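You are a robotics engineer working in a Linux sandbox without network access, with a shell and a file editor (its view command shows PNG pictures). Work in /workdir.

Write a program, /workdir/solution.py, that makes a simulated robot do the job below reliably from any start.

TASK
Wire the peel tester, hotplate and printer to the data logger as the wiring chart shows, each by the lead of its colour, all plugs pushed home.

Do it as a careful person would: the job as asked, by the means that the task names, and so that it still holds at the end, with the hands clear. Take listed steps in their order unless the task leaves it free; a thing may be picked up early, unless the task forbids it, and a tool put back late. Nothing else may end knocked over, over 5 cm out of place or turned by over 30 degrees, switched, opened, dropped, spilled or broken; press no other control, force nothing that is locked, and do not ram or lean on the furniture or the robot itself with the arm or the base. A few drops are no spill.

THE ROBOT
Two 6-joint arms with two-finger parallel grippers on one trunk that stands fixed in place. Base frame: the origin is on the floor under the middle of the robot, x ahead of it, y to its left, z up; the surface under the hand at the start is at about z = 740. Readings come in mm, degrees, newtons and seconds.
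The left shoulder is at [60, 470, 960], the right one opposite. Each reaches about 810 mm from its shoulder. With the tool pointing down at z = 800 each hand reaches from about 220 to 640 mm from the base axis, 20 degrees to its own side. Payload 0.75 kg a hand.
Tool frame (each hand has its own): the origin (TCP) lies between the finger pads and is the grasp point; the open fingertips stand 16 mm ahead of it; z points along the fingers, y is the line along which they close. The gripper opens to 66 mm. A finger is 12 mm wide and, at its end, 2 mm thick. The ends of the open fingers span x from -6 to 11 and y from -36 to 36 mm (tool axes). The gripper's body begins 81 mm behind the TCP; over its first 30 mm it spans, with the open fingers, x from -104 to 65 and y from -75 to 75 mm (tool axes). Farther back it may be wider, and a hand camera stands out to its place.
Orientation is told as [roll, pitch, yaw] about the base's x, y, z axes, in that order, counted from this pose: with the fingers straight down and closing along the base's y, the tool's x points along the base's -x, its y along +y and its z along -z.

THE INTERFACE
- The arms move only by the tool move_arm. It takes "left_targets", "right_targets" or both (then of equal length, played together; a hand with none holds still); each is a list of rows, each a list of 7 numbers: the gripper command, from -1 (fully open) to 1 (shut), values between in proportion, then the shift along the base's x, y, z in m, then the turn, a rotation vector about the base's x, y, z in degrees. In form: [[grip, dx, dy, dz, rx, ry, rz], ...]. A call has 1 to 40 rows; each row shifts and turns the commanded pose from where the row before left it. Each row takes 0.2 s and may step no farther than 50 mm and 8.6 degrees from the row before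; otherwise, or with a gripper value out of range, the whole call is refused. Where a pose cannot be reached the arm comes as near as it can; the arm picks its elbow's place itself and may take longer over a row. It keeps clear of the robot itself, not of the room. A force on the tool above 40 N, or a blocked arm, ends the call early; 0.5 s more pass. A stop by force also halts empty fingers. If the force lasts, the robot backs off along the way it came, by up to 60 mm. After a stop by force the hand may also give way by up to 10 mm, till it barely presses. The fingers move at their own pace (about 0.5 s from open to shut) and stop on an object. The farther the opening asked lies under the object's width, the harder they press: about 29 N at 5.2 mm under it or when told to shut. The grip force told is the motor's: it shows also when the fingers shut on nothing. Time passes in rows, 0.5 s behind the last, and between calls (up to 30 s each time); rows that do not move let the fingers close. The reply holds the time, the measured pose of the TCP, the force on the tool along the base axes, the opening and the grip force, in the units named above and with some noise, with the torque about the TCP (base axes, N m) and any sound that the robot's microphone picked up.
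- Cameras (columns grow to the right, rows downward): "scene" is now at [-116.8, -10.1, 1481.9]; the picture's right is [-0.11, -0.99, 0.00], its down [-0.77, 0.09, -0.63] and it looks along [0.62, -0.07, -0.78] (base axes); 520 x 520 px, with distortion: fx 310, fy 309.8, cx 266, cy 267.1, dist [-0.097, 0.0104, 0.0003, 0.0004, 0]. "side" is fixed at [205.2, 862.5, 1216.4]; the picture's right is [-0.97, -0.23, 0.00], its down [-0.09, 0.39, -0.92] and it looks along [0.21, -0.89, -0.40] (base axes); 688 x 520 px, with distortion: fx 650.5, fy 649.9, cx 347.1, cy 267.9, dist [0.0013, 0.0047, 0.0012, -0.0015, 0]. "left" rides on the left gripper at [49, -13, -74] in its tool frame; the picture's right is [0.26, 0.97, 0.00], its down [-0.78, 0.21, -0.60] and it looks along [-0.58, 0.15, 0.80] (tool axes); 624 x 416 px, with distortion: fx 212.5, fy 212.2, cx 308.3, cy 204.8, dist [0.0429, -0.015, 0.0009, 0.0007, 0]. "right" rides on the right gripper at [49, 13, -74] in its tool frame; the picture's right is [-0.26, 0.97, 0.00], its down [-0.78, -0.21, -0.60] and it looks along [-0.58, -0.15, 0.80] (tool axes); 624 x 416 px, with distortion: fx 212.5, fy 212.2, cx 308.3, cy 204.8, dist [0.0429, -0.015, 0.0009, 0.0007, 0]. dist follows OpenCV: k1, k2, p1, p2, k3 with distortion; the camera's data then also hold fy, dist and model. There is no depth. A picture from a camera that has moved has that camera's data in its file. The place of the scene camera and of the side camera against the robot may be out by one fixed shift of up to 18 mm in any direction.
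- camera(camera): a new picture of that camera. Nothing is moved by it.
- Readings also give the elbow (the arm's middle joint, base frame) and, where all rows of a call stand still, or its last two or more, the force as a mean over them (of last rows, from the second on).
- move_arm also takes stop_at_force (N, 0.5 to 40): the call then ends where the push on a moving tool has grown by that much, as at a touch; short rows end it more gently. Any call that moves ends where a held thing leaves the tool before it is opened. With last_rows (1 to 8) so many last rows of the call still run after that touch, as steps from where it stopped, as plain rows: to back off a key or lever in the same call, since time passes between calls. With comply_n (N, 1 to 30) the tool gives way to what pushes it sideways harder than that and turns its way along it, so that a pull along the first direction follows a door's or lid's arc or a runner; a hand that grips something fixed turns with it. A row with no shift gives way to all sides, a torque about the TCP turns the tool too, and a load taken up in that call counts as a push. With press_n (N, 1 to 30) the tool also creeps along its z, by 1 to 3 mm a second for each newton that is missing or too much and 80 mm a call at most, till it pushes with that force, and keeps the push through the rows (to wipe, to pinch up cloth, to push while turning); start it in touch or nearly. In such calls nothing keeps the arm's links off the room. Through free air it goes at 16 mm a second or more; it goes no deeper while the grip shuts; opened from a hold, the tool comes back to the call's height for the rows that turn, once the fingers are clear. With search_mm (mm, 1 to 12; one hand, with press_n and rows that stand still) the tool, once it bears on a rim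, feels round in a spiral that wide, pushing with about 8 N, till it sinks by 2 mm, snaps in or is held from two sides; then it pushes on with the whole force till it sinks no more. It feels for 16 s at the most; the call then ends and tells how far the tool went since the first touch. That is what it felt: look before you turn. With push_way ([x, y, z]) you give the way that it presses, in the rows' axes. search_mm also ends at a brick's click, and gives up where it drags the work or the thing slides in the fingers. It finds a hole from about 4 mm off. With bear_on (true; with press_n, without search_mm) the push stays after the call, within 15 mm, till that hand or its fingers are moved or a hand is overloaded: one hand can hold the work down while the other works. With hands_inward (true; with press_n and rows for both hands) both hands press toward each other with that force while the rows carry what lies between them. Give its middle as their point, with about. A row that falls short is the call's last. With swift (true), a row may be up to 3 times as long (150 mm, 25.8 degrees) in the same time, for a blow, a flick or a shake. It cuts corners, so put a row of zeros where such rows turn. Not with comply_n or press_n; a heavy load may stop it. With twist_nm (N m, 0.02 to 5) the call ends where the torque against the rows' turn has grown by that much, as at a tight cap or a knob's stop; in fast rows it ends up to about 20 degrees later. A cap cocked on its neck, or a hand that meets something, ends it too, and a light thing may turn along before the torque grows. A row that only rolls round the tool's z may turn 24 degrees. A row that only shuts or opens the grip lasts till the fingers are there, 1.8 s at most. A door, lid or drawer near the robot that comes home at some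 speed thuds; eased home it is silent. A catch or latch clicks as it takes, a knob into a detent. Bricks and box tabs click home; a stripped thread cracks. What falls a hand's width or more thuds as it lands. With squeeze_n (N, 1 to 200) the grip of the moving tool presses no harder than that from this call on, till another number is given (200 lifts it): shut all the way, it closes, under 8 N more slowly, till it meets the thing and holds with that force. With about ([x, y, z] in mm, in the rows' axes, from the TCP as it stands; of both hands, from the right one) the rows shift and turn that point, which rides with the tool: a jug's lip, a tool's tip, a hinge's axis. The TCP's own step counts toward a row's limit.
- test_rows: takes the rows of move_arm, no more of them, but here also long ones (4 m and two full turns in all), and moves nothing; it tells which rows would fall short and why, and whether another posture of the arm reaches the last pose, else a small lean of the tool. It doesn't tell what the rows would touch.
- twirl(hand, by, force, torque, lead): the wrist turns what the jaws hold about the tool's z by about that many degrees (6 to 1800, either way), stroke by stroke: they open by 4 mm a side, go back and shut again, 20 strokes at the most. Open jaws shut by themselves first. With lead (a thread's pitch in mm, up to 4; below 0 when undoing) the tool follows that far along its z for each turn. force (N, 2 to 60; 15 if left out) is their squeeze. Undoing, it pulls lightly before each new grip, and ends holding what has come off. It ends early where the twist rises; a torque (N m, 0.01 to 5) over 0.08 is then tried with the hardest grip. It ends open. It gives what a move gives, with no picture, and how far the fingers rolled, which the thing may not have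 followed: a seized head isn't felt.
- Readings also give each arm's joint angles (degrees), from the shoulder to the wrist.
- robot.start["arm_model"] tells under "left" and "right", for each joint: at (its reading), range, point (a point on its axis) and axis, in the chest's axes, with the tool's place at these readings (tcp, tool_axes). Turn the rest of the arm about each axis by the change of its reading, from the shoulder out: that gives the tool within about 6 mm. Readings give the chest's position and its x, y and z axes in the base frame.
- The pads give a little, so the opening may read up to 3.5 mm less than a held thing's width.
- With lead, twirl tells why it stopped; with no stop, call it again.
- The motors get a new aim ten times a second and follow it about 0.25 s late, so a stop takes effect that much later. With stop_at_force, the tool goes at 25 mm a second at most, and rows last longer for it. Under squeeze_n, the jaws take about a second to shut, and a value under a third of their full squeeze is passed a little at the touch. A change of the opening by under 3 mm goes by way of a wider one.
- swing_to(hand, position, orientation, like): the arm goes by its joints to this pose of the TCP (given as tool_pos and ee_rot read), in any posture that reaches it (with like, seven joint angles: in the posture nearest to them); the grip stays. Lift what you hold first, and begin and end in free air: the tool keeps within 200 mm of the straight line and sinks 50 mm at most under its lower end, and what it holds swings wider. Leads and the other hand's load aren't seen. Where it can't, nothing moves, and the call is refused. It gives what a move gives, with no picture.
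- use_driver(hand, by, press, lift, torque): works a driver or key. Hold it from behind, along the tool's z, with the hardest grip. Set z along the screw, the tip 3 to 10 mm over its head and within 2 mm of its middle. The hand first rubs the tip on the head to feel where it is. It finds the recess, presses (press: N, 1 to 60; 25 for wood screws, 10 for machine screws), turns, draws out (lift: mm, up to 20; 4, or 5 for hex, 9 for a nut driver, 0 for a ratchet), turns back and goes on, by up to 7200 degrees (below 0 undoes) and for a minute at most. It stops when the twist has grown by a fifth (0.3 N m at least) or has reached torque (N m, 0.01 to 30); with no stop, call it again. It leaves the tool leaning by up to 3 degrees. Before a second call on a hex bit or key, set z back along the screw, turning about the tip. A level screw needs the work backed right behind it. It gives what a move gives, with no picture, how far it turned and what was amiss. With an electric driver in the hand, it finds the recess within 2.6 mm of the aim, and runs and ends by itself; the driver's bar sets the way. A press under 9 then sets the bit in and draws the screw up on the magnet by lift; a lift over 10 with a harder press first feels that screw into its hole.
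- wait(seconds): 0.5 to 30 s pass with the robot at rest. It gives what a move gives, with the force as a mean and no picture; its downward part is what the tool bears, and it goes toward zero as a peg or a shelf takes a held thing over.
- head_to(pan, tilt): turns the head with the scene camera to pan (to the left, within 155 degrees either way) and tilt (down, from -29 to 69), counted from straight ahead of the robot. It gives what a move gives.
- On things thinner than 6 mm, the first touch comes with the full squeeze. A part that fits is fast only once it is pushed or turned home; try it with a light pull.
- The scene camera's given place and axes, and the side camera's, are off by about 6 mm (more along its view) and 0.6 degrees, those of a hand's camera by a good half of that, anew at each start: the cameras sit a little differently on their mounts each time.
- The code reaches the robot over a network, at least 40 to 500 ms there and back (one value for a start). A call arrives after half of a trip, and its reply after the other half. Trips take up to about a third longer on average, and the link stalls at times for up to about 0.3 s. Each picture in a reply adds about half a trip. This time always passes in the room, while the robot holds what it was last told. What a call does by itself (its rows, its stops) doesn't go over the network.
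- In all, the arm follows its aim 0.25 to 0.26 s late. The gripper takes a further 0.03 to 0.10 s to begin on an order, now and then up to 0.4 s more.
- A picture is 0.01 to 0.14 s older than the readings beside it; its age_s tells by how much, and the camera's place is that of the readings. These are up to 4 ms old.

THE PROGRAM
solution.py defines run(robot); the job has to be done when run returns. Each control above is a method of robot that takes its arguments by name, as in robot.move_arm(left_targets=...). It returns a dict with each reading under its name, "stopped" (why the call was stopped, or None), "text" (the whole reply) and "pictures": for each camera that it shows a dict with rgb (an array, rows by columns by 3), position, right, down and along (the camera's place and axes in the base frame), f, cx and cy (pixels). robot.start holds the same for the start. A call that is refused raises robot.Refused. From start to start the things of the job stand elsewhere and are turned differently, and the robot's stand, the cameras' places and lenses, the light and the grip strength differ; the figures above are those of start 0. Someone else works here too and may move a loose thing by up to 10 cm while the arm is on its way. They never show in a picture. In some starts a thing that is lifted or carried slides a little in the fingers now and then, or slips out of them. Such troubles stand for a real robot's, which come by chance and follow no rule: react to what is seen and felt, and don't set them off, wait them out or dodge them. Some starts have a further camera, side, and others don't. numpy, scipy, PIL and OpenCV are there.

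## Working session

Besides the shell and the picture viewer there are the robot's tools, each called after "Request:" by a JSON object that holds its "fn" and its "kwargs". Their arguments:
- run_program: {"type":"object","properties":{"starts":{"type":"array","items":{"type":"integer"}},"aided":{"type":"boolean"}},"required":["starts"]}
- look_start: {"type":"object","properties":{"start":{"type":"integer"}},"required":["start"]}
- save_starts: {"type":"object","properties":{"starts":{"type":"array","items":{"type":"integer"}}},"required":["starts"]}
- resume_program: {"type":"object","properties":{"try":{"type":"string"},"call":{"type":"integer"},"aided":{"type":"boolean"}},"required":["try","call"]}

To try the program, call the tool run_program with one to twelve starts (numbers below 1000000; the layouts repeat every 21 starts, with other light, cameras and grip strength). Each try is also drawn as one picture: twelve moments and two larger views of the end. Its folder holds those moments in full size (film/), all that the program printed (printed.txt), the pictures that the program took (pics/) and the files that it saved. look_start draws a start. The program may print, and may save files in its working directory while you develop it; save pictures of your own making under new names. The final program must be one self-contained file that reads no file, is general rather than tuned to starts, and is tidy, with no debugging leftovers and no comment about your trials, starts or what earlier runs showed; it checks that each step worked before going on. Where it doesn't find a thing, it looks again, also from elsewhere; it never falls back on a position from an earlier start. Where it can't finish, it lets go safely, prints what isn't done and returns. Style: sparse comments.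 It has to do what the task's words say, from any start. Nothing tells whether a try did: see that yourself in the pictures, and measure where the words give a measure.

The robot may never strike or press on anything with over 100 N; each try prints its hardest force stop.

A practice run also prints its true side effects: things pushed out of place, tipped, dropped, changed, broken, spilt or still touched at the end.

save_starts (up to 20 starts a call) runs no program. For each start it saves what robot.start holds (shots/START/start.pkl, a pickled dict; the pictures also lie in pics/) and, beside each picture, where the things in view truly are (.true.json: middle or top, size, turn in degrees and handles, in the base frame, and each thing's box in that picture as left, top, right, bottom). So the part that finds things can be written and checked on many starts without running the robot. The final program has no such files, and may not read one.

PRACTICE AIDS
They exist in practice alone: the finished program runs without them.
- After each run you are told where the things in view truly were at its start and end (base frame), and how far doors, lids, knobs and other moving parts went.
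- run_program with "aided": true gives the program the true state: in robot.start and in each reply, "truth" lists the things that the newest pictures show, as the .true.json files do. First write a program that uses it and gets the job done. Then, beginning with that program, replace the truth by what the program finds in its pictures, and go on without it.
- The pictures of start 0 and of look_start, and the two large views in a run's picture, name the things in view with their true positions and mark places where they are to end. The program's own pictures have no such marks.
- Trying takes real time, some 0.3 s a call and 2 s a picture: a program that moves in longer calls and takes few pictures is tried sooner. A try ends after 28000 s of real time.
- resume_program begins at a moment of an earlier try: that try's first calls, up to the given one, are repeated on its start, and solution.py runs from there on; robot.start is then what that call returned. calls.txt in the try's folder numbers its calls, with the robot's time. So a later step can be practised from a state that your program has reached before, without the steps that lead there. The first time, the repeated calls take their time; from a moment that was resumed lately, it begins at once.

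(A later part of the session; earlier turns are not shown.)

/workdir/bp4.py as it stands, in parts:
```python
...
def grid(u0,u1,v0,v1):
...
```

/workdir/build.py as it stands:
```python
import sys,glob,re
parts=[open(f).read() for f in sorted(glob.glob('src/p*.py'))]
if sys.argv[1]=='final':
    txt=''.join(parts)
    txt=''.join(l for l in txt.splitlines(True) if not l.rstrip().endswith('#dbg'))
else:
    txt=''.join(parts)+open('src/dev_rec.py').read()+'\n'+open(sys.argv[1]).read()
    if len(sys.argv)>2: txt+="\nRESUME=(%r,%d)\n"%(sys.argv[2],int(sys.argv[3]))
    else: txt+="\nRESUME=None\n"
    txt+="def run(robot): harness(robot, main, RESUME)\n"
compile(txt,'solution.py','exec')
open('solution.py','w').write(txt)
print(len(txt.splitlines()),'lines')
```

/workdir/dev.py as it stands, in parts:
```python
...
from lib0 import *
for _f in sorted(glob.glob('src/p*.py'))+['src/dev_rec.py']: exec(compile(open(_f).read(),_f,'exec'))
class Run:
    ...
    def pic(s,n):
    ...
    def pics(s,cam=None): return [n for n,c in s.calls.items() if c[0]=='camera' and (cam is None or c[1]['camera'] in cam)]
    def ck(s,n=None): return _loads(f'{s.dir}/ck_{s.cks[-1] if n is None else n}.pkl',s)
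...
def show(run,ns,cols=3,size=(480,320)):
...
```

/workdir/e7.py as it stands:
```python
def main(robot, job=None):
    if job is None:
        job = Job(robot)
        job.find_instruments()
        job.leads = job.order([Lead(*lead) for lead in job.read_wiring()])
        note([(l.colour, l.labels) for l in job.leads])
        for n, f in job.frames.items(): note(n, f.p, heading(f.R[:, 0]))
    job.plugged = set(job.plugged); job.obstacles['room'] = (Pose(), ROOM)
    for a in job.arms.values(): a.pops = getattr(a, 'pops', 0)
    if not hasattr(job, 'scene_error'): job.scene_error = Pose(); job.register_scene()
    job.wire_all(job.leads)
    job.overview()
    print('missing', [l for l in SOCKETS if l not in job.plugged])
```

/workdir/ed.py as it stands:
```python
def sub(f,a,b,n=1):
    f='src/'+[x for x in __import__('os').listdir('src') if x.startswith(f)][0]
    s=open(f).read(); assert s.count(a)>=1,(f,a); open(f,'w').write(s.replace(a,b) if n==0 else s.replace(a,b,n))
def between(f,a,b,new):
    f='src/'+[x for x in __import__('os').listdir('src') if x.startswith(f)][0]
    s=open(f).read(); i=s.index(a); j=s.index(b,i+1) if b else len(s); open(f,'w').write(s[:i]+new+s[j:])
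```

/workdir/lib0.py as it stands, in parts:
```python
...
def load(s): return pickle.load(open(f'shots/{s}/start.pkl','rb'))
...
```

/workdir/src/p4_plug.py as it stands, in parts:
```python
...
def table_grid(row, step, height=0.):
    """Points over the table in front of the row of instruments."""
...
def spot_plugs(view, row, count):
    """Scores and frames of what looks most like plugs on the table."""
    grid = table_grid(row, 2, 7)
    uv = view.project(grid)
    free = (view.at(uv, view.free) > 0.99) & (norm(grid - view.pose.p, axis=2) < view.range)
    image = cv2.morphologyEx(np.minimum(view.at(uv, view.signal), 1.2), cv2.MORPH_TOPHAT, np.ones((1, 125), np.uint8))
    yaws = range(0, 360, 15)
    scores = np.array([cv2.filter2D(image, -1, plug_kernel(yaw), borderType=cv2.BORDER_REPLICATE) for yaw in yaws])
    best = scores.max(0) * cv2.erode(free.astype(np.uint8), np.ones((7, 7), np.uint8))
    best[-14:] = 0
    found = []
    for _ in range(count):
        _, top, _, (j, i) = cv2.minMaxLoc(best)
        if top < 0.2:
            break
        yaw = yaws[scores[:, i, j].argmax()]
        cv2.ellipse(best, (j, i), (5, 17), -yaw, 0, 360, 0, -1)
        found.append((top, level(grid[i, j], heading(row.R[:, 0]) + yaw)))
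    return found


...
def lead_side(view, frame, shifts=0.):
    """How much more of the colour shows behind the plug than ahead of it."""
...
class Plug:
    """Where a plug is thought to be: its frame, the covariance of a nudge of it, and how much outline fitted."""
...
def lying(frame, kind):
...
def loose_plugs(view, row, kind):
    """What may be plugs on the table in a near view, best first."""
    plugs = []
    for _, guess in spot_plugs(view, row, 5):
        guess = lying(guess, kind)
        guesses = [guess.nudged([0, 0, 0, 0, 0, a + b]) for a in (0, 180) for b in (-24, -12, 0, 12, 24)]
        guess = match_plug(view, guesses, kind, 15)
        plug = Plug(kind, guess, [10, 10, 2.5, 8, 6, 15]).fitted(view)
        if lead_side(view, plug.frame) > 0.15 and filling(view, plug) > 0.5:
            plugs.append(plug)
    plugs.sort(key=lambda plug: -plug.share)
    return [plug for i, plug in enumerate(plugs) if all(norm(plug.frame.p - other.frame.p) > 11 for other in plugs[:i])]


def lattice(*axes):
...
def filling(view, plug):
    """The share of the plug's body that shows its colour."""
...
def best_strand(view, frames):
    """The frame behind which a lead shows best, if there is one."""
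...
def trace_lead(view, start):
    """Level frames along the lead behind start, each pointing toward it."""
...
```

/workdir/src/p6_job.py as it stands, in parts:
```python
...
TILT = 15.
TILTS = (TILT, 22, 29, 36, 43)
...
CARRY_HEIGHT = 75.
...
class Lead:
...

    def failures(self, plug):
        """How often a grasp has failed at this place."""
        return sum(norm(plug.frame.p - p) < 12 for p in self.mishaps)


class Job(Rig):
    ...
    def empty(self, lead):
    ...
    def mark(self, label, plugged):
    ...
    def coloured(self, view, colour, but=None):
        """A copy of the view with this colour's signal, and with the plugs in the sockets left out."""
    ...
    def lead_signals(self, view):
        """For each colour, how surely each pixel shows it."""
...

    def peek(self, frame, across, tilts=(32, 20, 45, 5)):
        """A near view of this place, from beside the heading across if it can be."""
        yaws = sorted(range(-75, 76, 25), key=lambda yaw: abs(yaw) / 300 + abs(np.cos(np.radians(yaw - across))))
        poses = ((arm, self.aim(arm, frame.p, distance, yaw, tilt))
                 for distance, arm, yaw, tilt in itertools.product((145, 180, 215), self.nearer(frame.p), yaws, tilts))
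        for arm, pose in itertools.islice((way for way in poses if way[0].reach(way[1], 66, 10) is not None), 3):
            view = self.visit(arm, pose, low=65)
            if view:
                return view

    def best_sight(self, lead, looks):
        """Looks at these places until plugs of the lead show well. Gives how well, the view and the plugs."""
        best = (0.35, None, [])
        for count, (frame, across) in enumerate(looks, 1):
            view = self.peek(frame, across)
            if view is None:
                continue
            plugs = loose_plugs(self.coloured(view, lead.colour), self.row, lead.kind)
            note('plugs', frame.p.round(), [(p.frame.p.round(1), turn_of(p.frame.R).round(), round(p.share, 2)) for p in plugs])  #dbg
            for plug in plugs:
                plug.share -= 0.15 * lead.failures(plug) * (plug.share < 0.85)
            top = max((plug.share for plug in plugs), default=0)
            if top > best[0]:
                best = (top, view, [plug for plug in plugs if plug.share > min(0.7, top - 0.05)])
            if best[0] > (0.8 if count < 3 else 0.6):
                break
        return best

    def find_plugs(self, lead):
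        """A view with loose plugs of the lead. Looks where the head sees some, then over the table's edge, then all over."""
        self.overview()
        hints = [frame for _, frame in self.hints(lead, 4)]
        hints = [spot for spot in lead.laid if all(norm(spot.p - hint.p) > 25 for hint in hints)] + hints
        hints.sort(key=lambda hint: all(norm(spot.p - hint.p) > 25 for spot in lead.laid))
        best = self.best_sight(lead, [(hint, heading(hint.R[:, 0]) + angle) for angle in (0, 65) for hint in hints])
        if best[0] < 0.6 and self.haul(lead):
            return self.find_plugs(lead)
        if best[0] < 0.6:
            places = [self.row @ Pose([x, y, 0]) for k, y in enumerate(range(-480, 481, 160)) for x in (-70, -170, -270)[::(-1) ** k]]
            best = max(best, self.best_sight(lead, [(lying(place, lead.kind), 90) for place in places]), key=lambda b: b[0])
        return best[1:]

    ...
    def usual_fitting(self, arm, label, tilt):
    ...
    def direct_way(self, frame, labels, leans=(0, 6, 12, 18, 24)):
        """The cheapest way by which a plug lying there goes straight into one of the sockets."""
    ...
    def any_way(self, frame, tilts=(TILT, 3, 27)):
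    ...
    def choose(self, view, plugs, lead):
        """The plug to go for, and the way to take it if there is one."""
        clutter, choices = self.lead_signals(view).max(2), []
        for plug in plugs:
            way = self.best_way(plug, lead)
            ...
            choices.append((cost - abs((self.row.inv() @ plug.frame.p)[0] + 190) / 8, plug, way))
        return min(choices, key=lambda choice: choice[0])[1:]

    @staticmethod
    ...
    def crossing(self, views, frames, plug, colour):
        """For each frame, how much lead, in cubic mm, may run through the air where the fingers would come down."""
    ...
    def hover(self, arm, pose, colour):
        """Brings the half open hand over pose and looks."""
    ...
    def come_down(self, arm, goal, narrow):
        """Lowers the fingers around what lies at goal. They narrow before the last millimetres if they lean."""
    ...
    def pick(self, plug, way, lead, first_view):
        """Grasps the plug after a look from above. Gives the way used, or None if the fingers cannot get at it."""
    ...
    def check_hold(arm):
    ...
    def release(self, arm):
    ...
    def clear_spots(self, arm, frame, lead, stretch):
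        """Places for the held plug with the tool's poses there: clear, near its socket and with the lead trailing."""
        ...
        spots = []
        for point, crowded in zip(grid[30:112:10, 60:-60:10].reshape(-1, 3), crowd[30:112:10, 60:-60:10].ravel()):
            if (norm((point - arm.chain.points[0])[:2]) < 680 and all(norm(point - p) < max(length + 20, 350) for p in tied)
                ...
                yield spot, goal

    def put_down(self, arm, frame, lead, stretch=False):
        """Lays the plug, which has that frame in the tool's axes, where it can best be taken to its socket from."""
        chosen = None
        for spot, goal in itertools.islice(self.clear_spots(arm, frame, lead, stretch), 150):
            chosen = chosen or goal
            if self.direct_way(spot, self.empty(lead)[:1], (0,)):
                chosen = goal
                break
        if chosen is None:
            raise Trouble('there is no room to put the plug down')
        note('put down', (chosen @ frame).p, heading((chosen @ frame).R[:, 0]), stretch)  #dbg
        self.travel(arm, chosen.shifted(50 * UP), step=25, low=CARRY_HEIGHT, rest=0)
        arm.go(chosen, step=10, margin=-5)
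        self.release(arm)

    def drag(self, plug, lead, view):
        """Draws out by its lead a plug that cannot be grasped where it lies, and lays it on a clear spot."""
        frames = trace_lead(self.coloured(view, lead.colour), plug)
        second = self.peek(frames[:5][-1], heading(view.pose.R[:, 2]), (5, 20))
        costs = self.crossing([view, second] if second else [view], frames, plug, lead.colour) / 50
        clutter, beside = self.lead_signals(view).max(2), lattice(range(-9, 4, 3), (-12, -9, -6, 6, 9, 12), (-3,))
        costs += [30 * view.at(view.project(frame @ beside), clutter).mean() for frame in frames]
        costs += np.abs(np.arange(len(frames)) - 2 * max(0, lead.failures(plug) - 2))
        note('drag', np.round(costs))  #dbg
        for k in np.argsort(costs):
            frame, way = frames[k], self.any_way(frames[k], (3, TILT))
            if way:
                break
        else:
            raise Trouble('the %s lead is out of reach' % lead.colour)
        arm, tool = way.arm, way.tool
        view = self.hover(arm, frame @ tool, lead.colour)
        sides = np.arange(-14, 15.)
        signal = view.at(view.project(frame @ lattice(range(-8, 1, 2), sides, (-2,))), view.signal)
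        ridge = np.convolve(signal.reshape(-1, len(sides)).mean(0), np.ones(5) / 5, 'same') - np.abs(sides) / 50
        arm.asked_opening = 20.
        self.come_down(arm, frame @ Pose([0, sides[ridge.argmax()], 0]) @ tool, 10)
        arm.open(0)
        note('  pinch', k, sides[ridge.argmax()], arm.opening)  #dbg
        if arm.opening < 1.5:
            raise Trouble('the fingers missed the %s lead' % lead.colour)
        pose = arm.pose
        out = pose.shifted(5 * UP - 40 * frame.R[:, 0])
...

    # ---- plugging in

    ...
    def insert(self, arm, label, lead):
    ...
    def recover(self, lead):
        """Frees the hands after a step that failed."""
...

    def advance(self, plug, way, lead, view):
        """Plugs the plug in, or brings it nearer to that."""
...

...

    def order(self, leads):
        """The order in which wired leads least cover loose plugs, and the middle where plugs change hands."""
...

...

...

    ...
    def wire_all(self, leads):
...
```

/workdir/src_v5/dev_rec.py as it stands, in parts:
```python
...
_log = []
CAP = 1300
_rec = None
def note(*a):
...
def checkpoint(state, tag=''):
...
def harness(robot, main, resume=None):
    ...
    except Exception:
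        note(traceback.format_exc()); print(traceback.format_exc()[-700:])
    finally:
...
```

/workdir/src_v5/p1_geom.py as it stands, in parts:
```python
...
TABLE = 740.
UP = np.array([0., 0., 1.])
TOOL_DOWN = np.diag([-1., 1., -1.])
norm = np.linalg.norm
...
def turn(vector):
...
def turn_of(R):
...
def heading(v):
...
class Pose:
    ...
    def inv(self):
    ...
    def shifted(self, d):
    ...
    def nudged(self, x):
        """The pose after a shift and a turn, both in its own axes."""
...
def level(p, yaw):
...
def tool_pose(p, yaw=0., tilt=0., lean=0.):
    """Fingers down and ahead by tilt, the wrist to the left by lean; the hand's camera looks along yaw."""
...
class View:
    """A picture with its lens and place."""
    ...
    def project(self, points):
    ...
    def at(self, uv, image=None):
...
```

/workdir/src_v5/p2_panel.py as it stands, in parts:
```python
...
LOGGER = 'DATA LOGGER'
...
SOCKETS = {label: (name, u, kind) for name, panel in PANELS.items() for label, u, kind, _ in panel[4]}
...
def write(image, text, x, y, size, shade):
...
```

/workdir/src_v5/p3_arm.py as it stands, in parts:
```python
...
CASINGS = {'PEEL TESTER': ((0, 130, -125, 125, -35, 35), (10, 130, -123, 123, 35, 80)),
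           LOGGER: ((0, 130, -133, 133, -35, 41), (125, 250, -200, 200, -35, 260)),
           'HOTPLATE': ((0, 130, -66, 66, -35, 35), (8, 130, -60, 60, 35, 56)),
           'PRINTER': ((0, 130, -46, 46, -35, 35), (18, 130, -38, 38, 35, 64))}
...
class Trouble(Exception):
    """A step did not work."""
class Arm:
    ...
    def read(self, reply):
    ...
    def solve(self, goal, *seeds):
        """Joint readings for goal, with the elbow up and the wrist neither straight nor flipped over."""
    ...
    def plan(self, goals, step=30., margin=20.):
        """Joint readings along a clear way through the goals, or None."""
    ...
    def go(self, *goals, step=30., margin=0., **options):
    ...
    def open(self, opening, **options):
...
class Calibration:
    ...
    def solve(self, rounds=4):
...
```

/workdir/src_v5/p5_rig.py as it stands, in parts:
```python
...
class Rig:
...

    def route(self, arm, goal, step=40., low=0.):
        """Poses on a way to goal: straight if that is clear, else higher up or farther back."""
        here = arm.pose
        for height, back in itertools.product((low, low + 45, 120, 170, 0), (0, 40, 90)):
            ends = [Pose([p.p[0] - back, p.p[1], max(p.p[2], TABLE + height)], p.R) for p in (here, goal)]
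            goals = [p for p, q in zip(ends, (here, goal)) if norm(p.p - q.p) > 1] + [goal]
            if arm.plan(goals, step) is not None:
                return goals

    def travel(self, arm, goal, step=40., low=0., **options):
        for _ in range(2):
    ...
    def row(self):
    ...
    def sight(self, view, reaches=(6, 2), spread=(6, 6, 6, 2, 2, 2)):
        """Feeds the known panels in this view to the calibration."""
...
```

```bash
cd /workdir && cat > edit10.py <<'EOF'
from ed import *
sub('p6','''    def failures(self, plug):
        """How often a grasp has failed at this place."""
        return sum(norm(plug.frame.p - p) < 12 for p in self.mishaps)''','''    def failures(self, frame):
        """How often a grasp has failed at this place."""
        return sum(norm(frame.p - p) < 12 for p in self.mishaps)

    def laid_near(self, frame):
        return any(norm(frame.p - spot.p) < 35 for spot in self.laid)''')
sub('p6','lead.failures(plug)','lead.failures(plug.frame)',0)
sub('p6','''        hints = [frame for _, frame in self.hints(lead, 4)]
        hints = [spot for spot in lead.laid if all(norm(spot.p - hint.p) > 25 for hint in hints)] + hints
        hints.sort(key=lambda hint: all(norm(spot.p - hint.p) > 25 for spot in lead.laid))
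''','''        hints = sorted((frame for _, frame in self.hints(lead, 4)), key=lead.laid_near, reverse=True)
        if not any(map(lead.laid_near, hints)):
            hints[1:1] = lead.laid
''')
sub('p6','''        """The plug to go for, and the way to take it if there is one."""''','''        """The plugs, the one to go for first, each with the way to take it if there is one."""''')
sub('p6',"cost = (way.cost if way else 30) + 6 * lead.failures(plug.frame)\n","cost = (way.cost if way else 30) + 6 * lead.failures(plug.frame) - 8 * lead.laid_near(plug.frame)\n")
sub('p6',"        return min(choices, key=lambda choice: choice[0])[1:]\n","        return [choice[1:] for choice in sorted(choices, key=lambda choice: choice[0])[:2]]\n")
sub('p6',"grid[30:112:10, 60:-60:10].reshape(-1, 3), crowd[30:112:10, 60:-60:10].ravel()","grid[38:112:10, 60:-60:10].reshape(-1, 3), crowd[38:112:10, 60:-60:10].ravel()")
between('p6','        chosen = None\n        for spot, goal in itertools.islice','    # ---- plugging in','''        chosen = None
        for spot, goal in itertools.islice(self.clear_spots(arm, frame, lead, stretch), 150):
            chosen = chosen or (spot, goal)
            if self.direct_way(spot, self.empty(lead)[:1], (0,)):
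                chosen = spot, goal
                break
        if chosen is None:
            raise Trouble('there is no room to put the plug down')
        spot, goal = chosen
        note('put down', spot.p, heading(spot.R[:, 0]), stretch)  #dbg
        self.travel(arm, goal.shifted(50 * UP), step=25, low=CARRY_HEIGHT, rest=0)
        arm.go(goal, step=10, margin=-5)
        self.release(arm)
        lead.laid = [spot]

    def pinch(self, plug, lead, view):
        """Grips the lead at a clear place behind the plug. Gives the arm, the lead's frame there and how far back that is."""
        frames = trace_lead(self.coloured(view, lead.colour), plug.frame @ Pose([-20, 0, 0]))
        second = self.peek(frames[:5][-1], heading(view.pose.R[:, 2]), (5, 20))
        costs = self.crossing([view, second] if second else [view], frames, plug, lead.colour) / 50
        clutter, beside = self.lead_signals(view).max(2), lattice(range(-9, 4, 3), (-12, -9, -6, 6, 9, 12), (-3,))
        costs += [k + 30 * view.at(view.project(frame @ beside), clutter).mean() + 6 * lead.failures(frame)
                  for k, frame in enumerate(frames)]
        note('drag', np.round(costs))  #dbg
        for k in np.argsort(costs):
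            frame, way = frames[k], self.any_way(frames[k], (3, TILT))
            if way:
                break
        else:
            raise Trouble('the %s lead is out of reach' % lead.colour)
        arm, tool, wary = way.arm, way.tool, sum(map(lead.failures, frames)) < 5
        lead.mishaps.append(frame.p)
        view = self.hover(arm, frame @ tool, lead.colour)
        sides = np.arange(-14, 15.)
        signal = view.at(view.project(frame @ lattice(range(-8, 1, 2), sides, (-2,))), view.signal)
        ridge = np.convolve(signal.reshape(-1, len(sides)).mean(0), np.ones(5) / 5, 'same') - np.abs(sides) / 50
        arm.asked_opening = 20.
        self.come_down(arm, frame @ Pose([0, sides[ridge.argmax()], 0]) @ tool, 10)
        arm.open(0)
        note('  pinch', k, sides[ridge.argmax()], arm.opening)  #dbg
        if arm.opening < 1.5 or (wary and arm.opening > (4.2 if k else 7)):
            raise Trouble('the fingers did not get the %s lead alone' % lead.colour)
        return arm, frame, 20 + 8 * k

    def drag(self, plug, lead, view):
        """Draws out by its lead a plug that cannot be grasped where it lies, and lays it on a clear spot."""
        arm, frame, length = self.pinch(plug, lead, view)
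        pose = arm.pose
        inward = -np.sign((self.row.inv() @ pose.p)[0] + 170) * self.row.R[:, 0]
        for shift in (-40 * frame.R[:, 0], 30 * inward, 0):
            out = [pose.shifted(shift + height * UP) for height in (5, 45)]
            if arm.plan(out, 10, 2):
                break
        arm.go(*out, step=10, margin=-5, rest=0)
        self.put_down(arm, pose.inv() @ frame @ Pose([min(length, 45), 0, 0]), lead)

    def overhang(self, lead):
        """Where the head sees the lead run over the table's front edge, if it does."""
        view, front = self.coloured(self.scene, lead.colour), max(-305, 228 - self.row.p[0])
        band = self.row @ lattice(front + np.arange(0, 21, 4), range(-560, 561, 2), (TABLE + 2 - self.row.p[2],))
        signal = view.at(view.project(band), view.signal).reshape(6, -1)
        ridge = cv2.morphologyEx(signal, cv2.MORPH_TOPHAT, np.ones((1, 25), np.uint8))
        score = cv2.dilate(ridge, np.ones((1, 15), np.uint8)).min(0) + ridge[3] / 10
        note('  overhang', score.max(), band.reshape(6, -1, 3)[3, score.argmax()])  #dbg
        if score.max() > 0.25:
            return lying(Pose(band.reshape(6, -1, 3)[3, score.argmax()], self.row.R), lead.kind)

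    def haul(self, lead):
        """Draws the lead back where it runs over the table's edge. Tells whether it did."""
        place = lead.hauls < 5 and self.overhang(lead)
        view = place and self.peek(place, 0)
        start = view and best_strand(self.coloured(view, lead.colour), [
            place.nudged([0, y, 0, 0, 0, yaw]) for y in range(-20, 21, 2) for yaw in range(110, 251, 10)])
        if not start:
            return False
        lead.hauls += 1
        arm, frame, _ = self.pinch(Plug(lead.kind, start @ Pose([20, 0, 0]), np.ones(6)), lead, view)
        pose = arm.pose
        for aside in np.array([170, -170, 110, -110, 0]) * arm.side:
            shift = self.row.R @ [max(40, -170 - (self.row.inv() @ frame.p)[0]), aside, 0]
            end = level(frame.p + shift, heading(-shift)) @ frame.inv() @ pose
            way = [pose.shifted(shift / 8 + 50 * UP), end.shifted(70 * UP), end.shifted(8 * UP)]
            if arm.plan(way, 15, 2):
                break
        note('haul', frame.p, shift)  #dbg
        arm.go(*way, step=15, margin=-5)
        self.release(arm)
        return True

''')
between('p6','    def advance(','    def order(','''    def deliver(self, plug, way, lead):
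        """Plugs the grasped plug in, or lays it where it can be taken better."""
        arm = way.arm
        arm.go(arm.pose.shifted(40 * UP), step=15, margin=-5, rest=0)
        self.check_hold(arm)
        if lead.kind == 'net' and arm.opening < 12.8:
            # A curl in its lead stands a flat plug on edge; with the lead laid straight it falls flat.
            note('tip', arm.opening)  #dbg
            lead.mishaps.append(plug.frame.p)
            self.put_down(arm, arm.held.frame, lead, stretch=True)
        elif way.label:
            self.insert(arm, way.label, lead)
        else:
            self.put_down(arm, arm.held.frame, lead)

    def wire(self, lead, attempts=9):
        for _ in range(attempts):
            if not self.empty(lead):
                return
            checkpoint(self, '%s %s' % (lead.colour, self.empty(lead)))  #dbg
            plug = None
            try:
                view, plugs = self.find_plugs(lead)
                if not plugs:
                    return
                choices, lead.laid = self.choose(view, plugs, lead), []
                for plug, way in choices:
                    note('way', way and way.arm.hand, way and way.label, plug.frame.p, way and turn_of(way.tool.R @ TOOL_DOWN).round())  #dbg
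                    way = way and lead.failures(plug.frame) < 2 and self.pick(plug, way, lead, view)
                    if way:
                        self.deliver(plug, way, lead)
                        break
                else:
                    plug = choices[0][0]
                    self.drag(plug, lead, view)
            except Trouble as trouble:
                note('TROUBLE', str(trouble)[:110])  #dbg
                if plug:
                    lead.mishaps.append(plug.frame.p)
                self.recover(lead)

''')
s=open('src/dev_rec.py').read()
s=s.replace("print(traceback.format_exc()[-700:])","print(traceback.format_exc()[-(40 if r.n > CAP else 600):])").replace('CAP = 1300','CAP = 1100')
open('src/dev_rec.py','w').write(s)
s=open('e7.py').read()
s=s.replace("    job.wire_all(","    for l in job.leads:\n        l.laid = getattr(l, 'laid', []); l.hauls = getattr(l, 'hauls', 0)\n    job.fittings.clear()\n    job.wire_all(")
open('e7.py','w').write(s)
EOF
python3 edit10.py && python3 build.py e7.py && cat > fe1.py <<'EOF'
exec(open('dev.py').read())
import glob
for d in sorted(glob.glob('runs/024*')):
    r=Run(d[5:]); job=r.ck(r.cks[0])
    print(d[5:],job.row.p.round())
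    for full in (0,1):
        for l in SOCKETS: job.mark(l,full)
        out=[]
        for l in SOCKETS:
            if full: job.mark(l,False)
            s=''
            for a in job.arms.values():
                c=[(job.usual_fitting(a,l,t)[0],t) for t in TILTS]; c=[x for x in c if x[0]<12]
                if c: s+=a.hand[0]+'%d-%d(%.0f)'%(c[0][1],c[-1][1],min(c)[0])
            out.append(l.replace(' ','')+':'+s)
            if full: job.mark(l,True)
        print('  ',' '.join(out))
EOF
python3 fe1.py
```

```text
1836 lines
024_start126 [532.   4. 775.]
   LOAD:l15-43(0) TRAVEL:l15-43(0) MOTOR:l15-43(0) CH1:l15-43(1) CH2:l15-43(2)r22-43(8) CH3:l22-43(3)r22-43(5) OUT1:l22-43(4)r22-43(3) OUT2:l22-43(7)r22-43(2) NET:r15-43(2) PROBE:r15-43(0) HEATER:r15-43(0) DATA:r15-22(0)
   LOAD:l15-43(0) TRAVEL:l15-43(0) MOTOR:l15-43(0) CH1:l15-43(1) CH2:l15-43(2)r43-43(10) CH3:l22-43(3)r22-43(6) OUT1:l22-43(6)r22-43(4) OUT2:l36-43(9)r22-43(2) NET:r15-43(2) PROBE:r15-43(0) HEATER:r15-43(0) DATA:r15-22(0)
024_start129 [543.   1. 775.]
   LOAD:l15-43(0) TRAVEL:l15-43(0) MOTOR:l15-43(0) CH1:l15-43(1) CH2:l22-43(2)r22-43(9) CH3:l22-43(3)r22-43(5) OUT1:l22-43(5)r22-43(3) OUT2:l22-43(8)r22-43(2) NET:r15-43(2) PROBE:r15-43(0) HEATER:r15-43(0) DATA:r15-29(0)
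   LOAD:l15-43(0) TRAVEL:l15-43(0) MOTOR:l15-43(0) CH1:l15-43(1) CH2:l22-43(2)r43-43(10) CH3:l22-43(4)r22-43(7) OUT1:l22-43(6)r22-43(4) OUT2:l43-43(10)r22-43(2) NET:r15-43(2) PROBE:r15-43(0) HEATER:r15-43(0) DATA:r15-29(0)
024_start132 [539.   0. 775.]
   LOAD:l15-43(0) TRAVEL:l15-43(0) MOTOR:l15-43(0) CH1:l15-43(1) CH2:l22-43(2)r22-43(8) CH3:l22-43(3)r22-43(5) OUT1:l22-43(5)r22-43(3) OUT2:l22-43(8)r22-43(2) NET:r15-43(2) PROBE:r15-43(0) HEATER:r15-43(0) DATA:r15-22(0)
   LOAD:l15-43(0) TRAVEL:l15-43(0) MOTOR:l15-43(0) CH1:l15-43(1) CH2:l22-43(2)r43-43(10) CH3:l22-43(4)r22-43(6) OUT1:l22-43(6)r22-43(4) OUT2:l43-43(10)r22-43(2) NET:r15-43(2) PROBE:r15-43(0) HEATER:r15-43(0) DATA:r15-22(0)
024_start133 [532.  99. 775.]
   LOAD:l15-43(0) TRAVEL:l15-36(0) MOTOR:l15-43(0) CH1:l15-43(0) CH2:l15-43(0) CH3:l15-43(1) OUT1:l15-43(2)r29-43(9) OUT2:l22-43(3)r22-43(6) NET:l43-43(9)r36-43(8) PROBE:r15-43(1) HEATER:r15-43(0) DATA:r15-43(0)
   LOAD:l15-43(0) TRAVEL:l15-36(0) MOTOR:l15-43(0) CH1:l15-43(0) CH2:l15-43(0) CH3:l15-43(1) OUT1:l15-43(2)r43-43(11) OUT2:l22-43(3)r36-43(7) NET:l43-43(9)r36-43(8) PROBE:r15-43(1) HEATER:r15-43(0) DATA:r15-43(0)
024_start135 [536.  -2. 775.]
   LOAD:l15-43(0) TRAVEL:l15-43(0) MOTOR:l15-43(0) CH1:l15-43(1) CH2:l22-43(2)r22-43(8) CH3:l22-43(3)r22-43(5) OUT1:l22-43(5)r22-43(3) OUT2:l22-43(8)r22-43(2) NET:r15-43(1) PROBE:r15-43(0) HEATER:r15-43(0) DATA:r15-22(0)
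   LOAD:l15-43(0) TRAVEL:l15-43(0) MOTOR:l15-43(0) CH1:l15-43(1) CH2:l22-43(2)r43-43(10) CH3:l22-43(4)r22-43(6) OUT1:l22-43(6)r22-43(4) OUT2:l43-43(10)r22-43(2) NET:r15-43(1) PROBE:r15-43(0) HEATER:r15-43(0) DATA:r15-22(0)
024_start137 [541.   0. 775.]
   LOAD:l15-43(0) TRAVEL:l15-43(0) MOTOR:l15-43(0) CH1:l15-43(1) CH2:l22-43(2)r22-43(8) CH3:l22-43(3)r22-43(5) OUT1:l22-43(5)r22-43(3) OUT2:l22-43(8)r22-43(2) NET:r15-43(2) PROBE:r15-43(0) HEATER:r15-43(0) DATA:r15-22(0)
   LOAD:l15-43(0) TRAVEL:l15-43(0) MOTOR:l15-43(0) CH1:l15-43(1) CH2:l22-43(2)r43-43(10) CH3:l22-43(4)r22-43(6) OUT1:l22-43(6)r22-43(4) OUT2:l43-43(10)r22-43(2) NET:r15-43(2) PROBE:r15-43(0) HEATER:r15-43(0) DATA:r15-22(0)
024_start143 [486.  -8. 775.]
   LOAD:l15-36(0) TRAVEL:l15-43(0) MOTOR:l15-43(0) CH1:l15-43(0)r22-43(8) CH2:l15-43(1)r22-43(4) CH3:l22-43(2)r22-43(3) OUT1:l22-43(3)r15-43(2) OUT2:l22-43(5)r15-43(1) NET:r15-43(0) PROBE:r15-43(0) HEATER:r15-43(0) DATA:r15-15(0)
   LOAD:l15-36(0) TRAVEL:l15-43(0) MOTOR:l15-43(0) CH1:l15-43(0)r43-43(10) CH2:l15-43(1)r22-43(6) CH3:l22-43(2)r22-43(3) OUT1:l22-43(4)r15-43(2) OUT2:l22-43(7)r15-43(1) NET:r15-43(0) PROBE:r15-43(0) HEATER:r15-43(0) DATA:r15-15(0)
024_start146 [532. 100. 775.]
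   LOAD:l15-43(0) TRAVEL:l15-36(0) MOTOR:l15-43(0) CH1:l15-43(0) CH2:l15-43(0) CH3:l15-43(1) OUT1:l15-43(2)r29-43(9) OUT2:l22-43(3)r22-43(6) NET:l43-43(9)r36-43(8) PROBE:r15-43(1) HEATER:r15-43(0) DATA:r15-43(0)
   LOAD:l15-43(0) TRAVEL:l15-36(0) MOTOR:l15-43(0) CH1:l15-43(0) CH2:l15-43(0) CH3:l15-43(1) OUT1:l15-43(2)r43-43(11) OUT2:l22-43(3)r36-43(7) NET:l43-43(9)r36-43(8) PROBE:r15-43(1) HEATER:r15-43(0) DATA:r15-43(0)
```

```bash
cd /workdir && cat > fe2.py <<'EOF'
exec(open('dev.py').read())
import glob
_n=note
def note(*a): pass
for d in sorted(glob.glob('runs/024*')):
    r=Run(d[5:]); job=r.ck(r.cks[0]); S=r.pics(('scene',)); out=[]
    for n in S[2::max(1,len(S)//7)][:7]:
        job.scene=View(r.pic(n),np.inf); job.scene.pose=job.scene_error.inv()@job.scene.pose
        for l in job.leads:
            p=job.overhang(l)
            if p: out.append('%d%s(%d)'%(n,l.colour[:3],p.p[1]))
    print(d[5:],' '.join(out))
EOF
python3 fe2.py
cat > fe3.py <<'EOF'
exec(open('dev.py').read())
import glob
def note(*a): pass
r=Run('024_start126'); base=r.ck(r.cks[0])
names={'data logger':LOGGER,'peel tester':'PEEL TESTER','hotplate':'HOTPLATE','printer':'PRINTER'}
def things(s):
    T={}
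    for f in glob.glob(f'shots/{s}/pics/*.true.json'):
        for t in json.load(open(f))['things']: T[t['name'],tuple(t.get('centre',t.get('top',[0])))]=t
    return list(T.values())
ref=[t for t in things(0) if 'logger' in t['name']][0]; print(ref)
for s in range(21):
    T=things(s); job=r.ck(r.cks[0]); lg=[t for t in T if t['name']==ref['name']][0]
    d=np.array(lg['centre'])-ref['centre']
    for n in job.frames: job.frames[n]=job.frames[n].shifted(d*[1,1,0]); job.obstacles[n]=(job.frames[n],CASINGS[n])
    job.fittings.clear(); out=[]
    for a in job.arms.values(): a.q=a.solve(tool_pose([320, 490 * a.side, TABLE + 220]),a.chain.q0); a.held=None
    for t in T:
        if not t['name'].endswith('plug'): continue
        c=t['name'].split()[0]; lead=[l for l in job.leads if l.colour==c][0]; ld=[u for u in T if u['name']==c+' lead'][0]
        p=np.array(t['centre']); ax=turn([0,0,t['yaw']])[:,1]
        if ax@(p-ld['centre'])<0: ax=-ax
        f=lying(level(p-1.5*ax,heading(ax)),lead.kind)
        seen=[]
        def visit(arm,pose,low=0):
            arm.asked_opening=66.
            if job.route(arm,pose,40,low): seen.append((arm,pose)); return 1
        job.visit=visit
        v=job.peek(f,heading(ax))
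        way=job.direct_way(f,list(lead.labels)) or job.any_way(f)
        s_=''
        if not v: s_+=' NOPEEK'
        else: 
            dist=norm((seen[0][1]@seen[0][0].mount).p-f.p)
            if dist>150: s_+=' d%d'%dist
        if way is None: s_+=' NOWAY'
        else:
            arm=way.arm; q=arm.q
            if v and seen[0][0] is arm: arm.q=arm.solve(seen[0][1],arm.chain.q0)
            arm.asked_opening=30.
            if not job.route(arm,(f@way.tool).shifted(35*UP),40,75): s_+=' NOROUTE'
            arm.q=q
            if way.label is None and c!='blue': s_+=' ind%.0f'%way.cost
            elif way.cost>14: s_+=' c%.0f'%way.cost
        if s_: out.append('%s(%d,%d,%d)%s'%(c[:3],f.p[0],f.p[1],heading(ax),s_))
    print(s,job.row.p[:2].round(),sum(t['name'].endswith('plug') for t in T),'; '.join(out))
EOF
python3 fe3.py
```

```text
024_start126 43blu(-93) 63blu(-107)
024_start129 43gre(-112) 84gre(-112)
024_start132 43red(-33) 79red(-33) 162red(-31) 259red(-33) 339blu(-7)
024_start133 43yel(207) 268blu(135) 268yel(207)
024_start135 168yel(18) 332yel(28) 470yel(24) 590yel(-15) 860yel(30) 1207yel(30)
024_start137 199blu(17) 199yel(235) 278yel(235) 385yel(13)
024_start143 41yel(-44) 115yel(-44) 287yel(-44) 287blu(163) 410yel(-50) 410blu(267) 410red(115) 526blu(233) 526ora(-186) 646blu(233) 646ora(-186)
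024_start146 82yel(132) 177yel(132) 274yel(128) 333yel(132) 380yel(132) 454yel(100)Traceback (most recent call last):
  File "/workdir/fe3.py", line 11, in <module>
    ref=[t for t in things(0) if 'logger' in t['name']][0]; print(ref)
        ~~~~~~~~~~~~~~~~~~~~~~~~~~~~~~~~~~~~~~~~~~~~~~~^^^
IndexError: list index out of range
```

```bash
cd /workdir && python3 - <<'EOF'
import json
for t in json.load(open('shots/0/pics/000_scene.true.json'))['things']:
    if 'plug' not in t['name'] and 'lead' not in t['name']: print(str(t)[:200])
EOF
```

```text
(no output)
```

```bash
cd /workdir && python3 - <<'EOF'
import json
d=json.load(open('shots/0/pics/000_scene.true.json')); print(d.keys(), [t['name'] for t in d['things']])
import pickle
for f in ('panels0.pkl','panels1.pkl','socks.pkl'):
    try:
        x=pickle.load(open(f,'rb')); print(f,type(x),len(x),str(x)[:200])
    except Exception as e: print(f,e)
EOF
grep -h "DATA LOGGER \[" runs/0{19,24}*/log.txt | head -20; ls runs | tail -30 | tr '\n' ' '
```

```text
dict_keys(['time_s', 'things']) ['red lead', 'red plug', 'red plug', 'blue lead', 'blue plug', 'blue plug', 'black lead', 'black plug', 'black plug', 'yellow lead', 'yellow plug', 'yellow plug', 'orange lead', 'orange plug', 'orange plug', 'green lead']
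panels0.pkl <class 'dict'> 4 {'logger': {'T': array([[0.41517222, 0.42061287, 0.433744  , ..., 0.4018452 , 0.41127786,
        0.41711435],
       [0.4295031 , 0.43332618, 0.44139072, ..., 0.34501386, 0.34947523,
        0.352844
panels1.pkl <class 'tuple'> 2 ({'logger': array([[[43.70384217, 45.13225464, 53.66764757],
        [44.07041262, 45.47418859, 54.09524918],
        [44.48381032, 45.86888717, 54.5611771 ],
        ...,
        [34.09957   , 34.890
socks.pkl <class 'dict'> 4 {'logger': array([[6.64256920e+01, 1.00457077e+02, 1.73790386e+01, 4.96382550e+00,
        9.89716684e-01, 5.29578406e-01, 4.21486475e-02, 5.53043328e-01,
        1.10000000e+01],
       [1.70168851e+
[44] DATA LOGGER [542.47  0.58 775.03] -0.15
[48] DATA LOGGER [486.8  51.97 775.64] -0.36
[44] DATA LOGGER [538.28  1.6 774.92] -0.02
[42] DATA LOGGER [537.47 46.3 774.79] -0.73
[44] DATA LOGGER [536.26 -2.64 775.08] -0.44
[44] DATA LOGGER [536.54 50.64 775.22] 0.08
[47] DATA LOGGER [541.41  2.53 774.65] 0.23
[44] DATA LOGGER [542.93  7.69 775.17] 0.70
[47] DATA LOGGER [532.34  4.4 775.06] 0.44
[47] DATA LOGGER [542.78  1.  775.09] -0.12
[47] DATA LOGGER [538.75  0.22 775.04] -0.08
[47] DATA LOGGER [532.48 99.08 774.85] -0.00
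[50] DATA LOGGER [535.51 -1.53 775.1 ] -0.43
[47] DATA LOGGER [541.02  0.47 774.73] 0.11
[48] DATA LOGGER [485.63 -7.68 775.22] -0.79
[47] DATA LOGGER [531.67 100.  775.28] -0.14
017_start4 018_start3 018_start4 018_start7 019_start108 019_start110 019_start111 019_start113 019_start114 019_start115 019_start116 019_start117 020_start111 021_start114 022_start1 022_start2 022_start3 022_start4 023_start1 023_start2 023_start3 023_start4 024_start126 024_start129 024_start132 024_start133 024_start135 024_start137 024_start143 024_start146 
```

```bash
cd /workdir && python3 - <<'EOF'
s=open('fe3.py').read()
s=s.replace("ref=[t for t in things(0) if 'logger' in t['name']][0]; print(ref)","""def logger(s):
    v=View(load(s)['pictures']['scene']); g=lattice(range(400,750,3),range(-300,400,3),(816,)).reshape(117,-1,3); c=v.at(v.project(g))
    m=((c[...,2]>1.6*c[...,0])&(c[...,2]>1.5*c[...,1])&(c[...,2]>40)).astype(np.uint8); m=cv2.morphologyEx(m,cv2.MORPH_OPEN,np.ones((4,4)))
    n,l,st,_=cv2.connectedComponentsWithStats(m); k=1+st[1:,4].argmax(); p=g[l==k]; return (p.max(0)+p.min(0))/2
ref=logger(0)""")
s=s.replace("; lg=[t for t in T if t['name']==ref['name']][0]","").replace("d=np.array(lg['centre'])-ref['centre']","d=np.round((logger(s)-ref)/50)*50+[5,-4,0]")
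open('fe3.py','w').write(s)
EOF
python3 fe3.py
```

```text
0 [537.   0.] 10 
1 [537.   0.] 10 
2 [537. -50.] 10 bla(488,221,114) ind14
3 [537.   0.] 10 
4 [537. 100.] 10 
5 [487.  50.] 10 bla(446,295,102) ind16; yel(234,429,86) d215
6 [487.  50.] 10 ora(469,-226,-104) ind20
7 [537. 150.] 10 
8 [537.  50.] 10 
9 [537.  50.] 10 
10 [537. 100.] 10 
11 [487.   0.] 10 bla(473,193,65) NOWAY; ora(488,-284,-46) NOWAY
12 [537.  50.] 10 bla(508,379,97) ind18
13 [537.   0.] 10 
14 [537. -50.] 10 
15 [537.  50.] 10 
16 [537.  50.] 10 
17 [487.  50.] 10 yel(206,223,95) NOPEEK ind20; yel(246,227,95) d215
18 [537.   0.] 10 
19 [537.  50.] 10 bla(508,378,97) ind18
20 [487. 150.] 10 red(455,459,104) ind16; red(494,469,104) d180 NOWAY; bla(474,341,64) NOWAY; ora(496,-188,-101) NOWAY
```

```bash
cd /workdir && python3 - <<'EOF'
from ed import *
sub('p6','''        yaws = sorted(range(-75, 76, 25), key=lambda yaw: abs(yaw) / 300 + abs(np.cos(np.radians(yaw - across))))
''','''        yaws = sorted(range(-150, 151, 25), key=lambda yaw: abs(yaw) / 300 + (abs(yaw) > 75) + abs(np.cos(np.radians(yaw - across))))
''')
s=open('fe3.py').read()
s=s.replace("d=np.round((logger(s)-ref)/50)*50+[5,-4,0]","d=np.array({5:[-50,50,0],17:[-50,-5,0],7:[0,100,0],20:[0,100,0],8:[0,50,0],10:[0,50,0]}.get(s,[0,0,0]))+[5,-4,0]").replace('range(21)','(5,17,7,20,11,12,19,2,6)')
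open('fe3.py','w').write(s)
EOF
python3 fe3.py; ./lg 024_start137 | awk -F'[][]' '$2>=133 && $2<=140' | cut -c1-170;  ./lg 024_start143 | awk -F'[][]' '$2>=640 && $2<=646' | cut -c1-170; ./lg 024_start133 | awk -F'[][]' '($2>=760 && $2<=766)||($2>=238 && $2<=270)' | cut -c1-170
```

```text
5 [487.  50.] 10 bla(446,295,102) ind16
17 [487.  -5.] 10 yel(206,223,95) NOROUTE ind20
7 [537. 100.] 10 
20 [537. 100.] 10 
11 [537.   0.] 10 
12 [537.   0.] 10 bla(508,379,97) ind16
19 [537.   0.] 10 bla(508,378,97) ind16
2 [537.   0.] 10 bla(488,221,114) ind14
6 [537.   0.] 10 
[133] checkpoint blue ['CH 1', 'TRAVEL']
[137] plugs [ 271. -182. 747.] [([ 265.6, -180.8, 745.2], [ 3., 1., -94.], 0.81)), ([ 279. , -186.2, 746. ], [ 9., -4., -89.], 0.57))]
[137] way right None [ 265.57 -180.83 745.21] [ 0. -15. 0.]
[137] TROUBLE the right arm has no way there
[137] checkpoint blue ['CH 1', 'TRAVEL']
[640] plugs [331. 475. 746.] []
[640] checkpoint blue ['TRAVEL']
[644] plugs [276. 208. 747.] [([286.8, 199. , 745.7], [ 2., 8., -21.], 0.93))]
[644] way left TRAVEL [286.83 198.97 745.67] [ 0. -15. 0.]
[644] TROUBLE the left arm has no way there
[644] checkpoint blue ['TRAVEL']
[238] checkpoint black ['MOTOR']
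[242] plugs [523. 681. 747.] [([519.5, 722.9, 745.5], [ 3., 1., -88.], 0.49)), ([492.9, 730.7, 747.3], [ -2., -1., 177.], 0.48))]
[244] plugs [523. 681. 747.] [([486.6, 735.9, 746.1], [ -4., -5., -105.], 0.58)), ([528.4, 725.1, 746.6], [ 1., 1., -89.], 0.48))]
[247] plugs [ 463. -381. 746.] [([ 537.9, -210.8, 746.8], [ 1., -2., -139.], 0.36))]
[249] plugs [ 373. -381. 746.] [([ 432.8, -345.4, 746.5], [ -0., -0., -96.], 0.0)]
[251] plugs [ 283. -381. 746.] [([ 312.1, -259.9, 746.6], [ 1., 1., -65.], 0.58)), ([ 222.6, -377.3, 747.4], [ 9., -3., -91.], 0.51))]
[253] plugs [ 283. -221. 746.] [([ 209.1, -144.8, 747.3], [ -2., 5., -176.], 0.79)), ([ 346.6, -240.9, 745.7], [ -1., 1., -68.], 0.4)), ([ 209.9, -229. , 746.5], [ 0., 0.
[253] way None None [ 209.09 -144.81 747.26] None
[253] drag [13.]
[253] TROUBLE the black lead is out of reach
[253] checkpoint black ['MOTOR']
[257] plugs [509. 645. 747.] [([526.6, 726.9, 746.6], [ 3., 2., -88.], 0.54))]
[260] plugs [ 463. -381. 746.] [([ 537.5, -211.7, 747.2], [ 2., -1., -137.], 0.35))]
[262] plugs [ 373. -381. 746.] []
[264] plugs [ 283. -381. 746.] [([ 312.1, -259.9, 746.5], [ 1., 3., -64.], 0.55)), ([ 222.7, -377.7, 747.2], [ 7., -3., -91.], 0.55)), ([ 226.9, -388.1, 746.3], [ 1., 0.,
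[266] plugs [ 283. -221. 746.] [([ 208.9, -142.4, 747.3], [ -2., 5., -178.], 0.79)), ([ 346. , -240.2, 745.9], [ -0., 1., -66.], 0.41)), ([ 204.1, -222.6, 746.5], [ 0., 0
[266] way None None [ 208.9 -142.42 747.34] None
[266] drag [13.]
[266] TROUBLE the black lead is out of reach
[266] checkpoint black ['MOTOR']
[270] plugs [511. 645. 747.] [([529.8, 723.9, 745.9], [ 6., -4., -90.], 0.51)), ([524.8, 596.9, 746.5], [ 0., 0., -54.], 0.0)]
[760] checkpoint green ['NET']
[765] plugs [282. -81. 747.] [([281.7, -84.3, 748.1], [ -1., -2., -130.], 0.97))]
[765] way right None [281.75 -84.32 748.11] [ 0. -15. 0.]
[765] TROUBLE the right arm has no way there
[765] checkpoint green ['NET']
```

```bash
cd /workdir && python3 - <<'EOF'
from ed import *
between('p5','    def route(','    def travel(','''    def route(self, arm, goal, step=40., low=0.):
        """Poses on a way to goal: straight if that is clear, else higher up or nearer to the table's middle."""
        here = arm.pose
        for height, inward in itertools.product((low, low + 45, 120, 170, 0), (0, 40, 90)):
            ends = [Pose([p.p[0] + inward * np.sign(350 - p.p[0]), p.p[1], max(p.p[2], TABLE + height)], p.R) for p in (here, goal)]
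            goals = [p for p, q in zip(ends, (here, goal)) if norm(p.p - q.p) > 1] + [goal]
            if arm.plan(goals, step) is not None:
                return goals

''')
sub('p4_',"    free = (view.at(uv, view.free) > 0.99) & (norm(grid - view.pose.p, axis=2) < view.range)\n","    free = (view.at(uv, view.free) > 0.99) & (norm(grid - view.pose.p, axis=2) < view.range) & (abs(grid[..., 1]) < 660)\n")
sub('p4_',"        if lead_side(view, plug.frame) > 0.15 and filling(view, plug) > 0.5:","        if lead_side(view, plug.frame) > 0.15 and filling(view, plug) > 0.5 and -322 < (row.inv() @ plug.frame.p)[0] < -5:")
EOF
python3 fe3.py | sed -n 2p; python3 -c "
exec(open('dev.py').read())
show('024_start133',[240,253,n] if 0 else [n for n in Run('024_start133').pics() if n in (182,240,253,281,283,285)],3,(520,347))
"; ./lg 024_start133 | awk -F'[][]' '($2>=279 && $2<=286)' | cut -c1-170
```

```text
17 [487.  -5.] 10 yel(206,223,95) ind20
[279] above [ 313.12 -258.58 745.13] [-3.17 -0.29 -0.01] 0.29 0.00
[279] TROUBLE no black plug lies there now
[279] checkpoint black ['MOTOR']
[283] plugs [511. 647. 747.] [([518. , 739.1, 745.7], [ -4., -3., -86.], 0.59))]
[285] plugs [359. 271. 747.] [([357.5, 269.3, 745.3], [-18., -8., 78.], 0.93))]
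[285] way left MOTOR [357.5 269.34 745.3 ] [ 12. -15. -2.]
```

View /workdir/v/a.png

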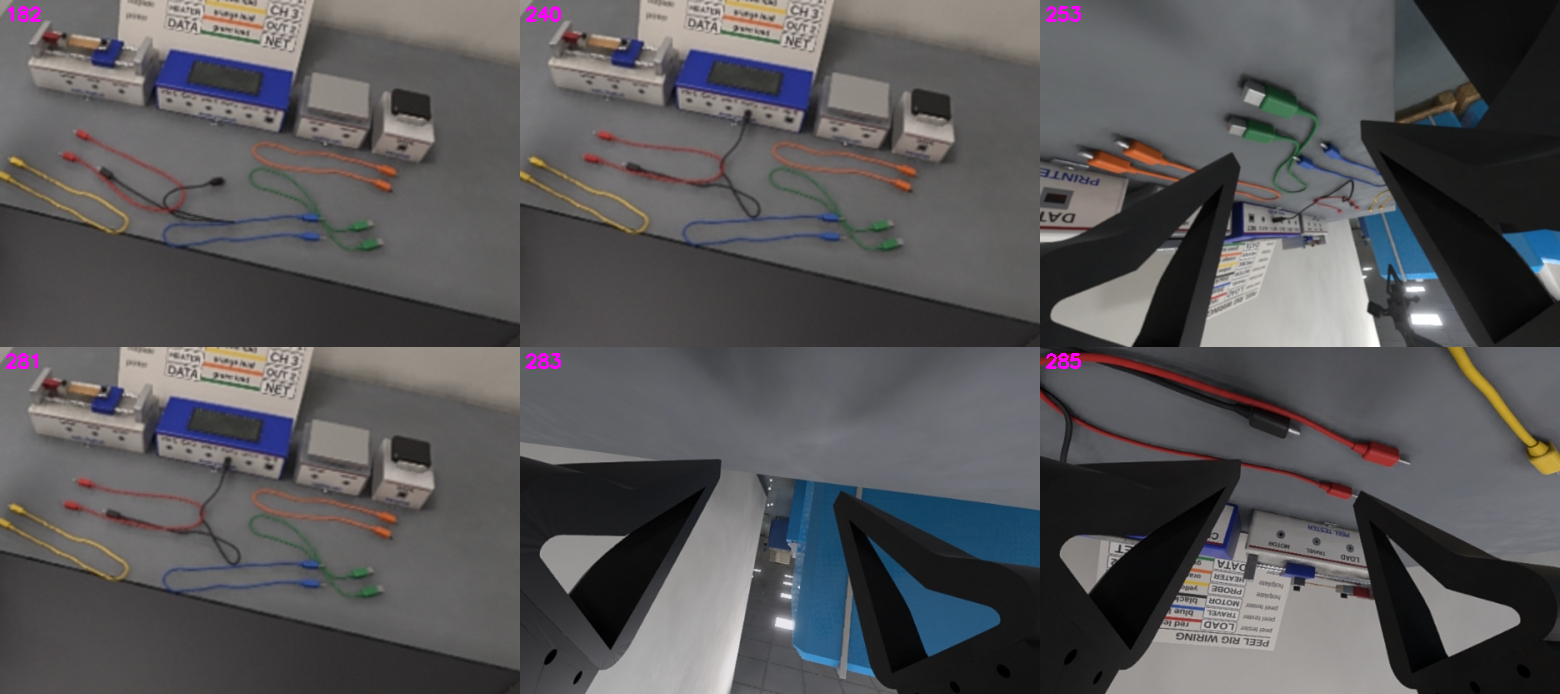

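```bash
cd /workdir && python3 - <<'EOF'
from ed import *
sub('p4_',"-322 < (row.inv()","-315 < (row.inv()")
sub('p4_',"        if top < 0.2:\n","        if top < 0.15:\n")
sub('p6','''            places = [self.row @ Pose([x, y, 0]) for k, y in enumerate(range(-480, 481, 160)) for x in (-70, -170, -270)[::(-1) ** k]]
            best = max(best, self.best_sight(lead, [(lying(place, lead.kind), 90) for place in places]), key=lambda b: b[0])
''','''            best = max(best, self.best_sight(lead, [(place, 90) for place in self.places(lead)]), key=lambda sight: sight[0])
''')
sub('p6','    def peek(','''    def places(self, lead):
        """Places all over the table, first those where the head sees most of the lead."""
        view, grid = self.coloured(self.scene, lead.colour), table_grid(self.row, 2, 6)
        thin = cv2.morphologyEx(view.at(view.project(grid), view.signal), cv2.MORPH_TOPHAT, np.ones((11, 11), np.uint8))
        thin[-20:] = 0
        amount = cv2.GaussianBlur(thin * (thin > 0.3), (0, 0), 20)
        cells = sorted(itertools.product((30, 80, 130), range(65, 556, 70)), key=lambda cell: -amount[cell])
        return [Pose(grid[cell], self.row.R) for cell in cells]

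    def peek(''')
EOF
cat > t11.py <<'EOF'
exec(open('dev.py').read())
r=Run('024_start133'); job=r.ck(238); 
for n in (240,255,281):
    job.scene=View(r.pic(n),np.inf); job.scene.pose=job.scene_error.inv()@job.scene.pose
    l=job.leads[0]; print(l.colour,[(round(s,2),f.p.round()) for s,f in job.hints(l,4)]); print([p.p[:2].round() for p in job.places(l)[:6]])
EOF
python3 t11.py; python3 build.py e7.py
```

```text
black [(0.55, array([359., 271., 747.])), (0.49, array([223., 195., 747.])), (0.48, array([347., 127., 747.])), (0.47, array([221., 137., 747.]))]
[array([363.,  29.]), array([263.,  29.]), array([363., 309.]), array([363., 169.]), array([263., 309.]), array([263., 169.])]
black [(1.0, array([509., 645., 747.])), (0.55, array([359., 271., 747.])), (0.5, array([223., 195., 747.])), (0.48, array([221., 139., 747.]))]
[array([363.,  29.]), array([263.,  29.]), array([363., 309.]), array([363., 169.]), array([263., 309.]), array([263., 169.])]
black [(1.05, array([511., 647., 747.])), (0.55, array([359., 271., 747.])), (0.48, array([347., 127., 747.])), (0.46, array([223., 195., 747.]))]
[array([363.,  29.]), array([263.,  29.]), array([363., 309.]), array([363., 169.]), array([263., 309.]), array([263., 169.])]
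1844 lines
```

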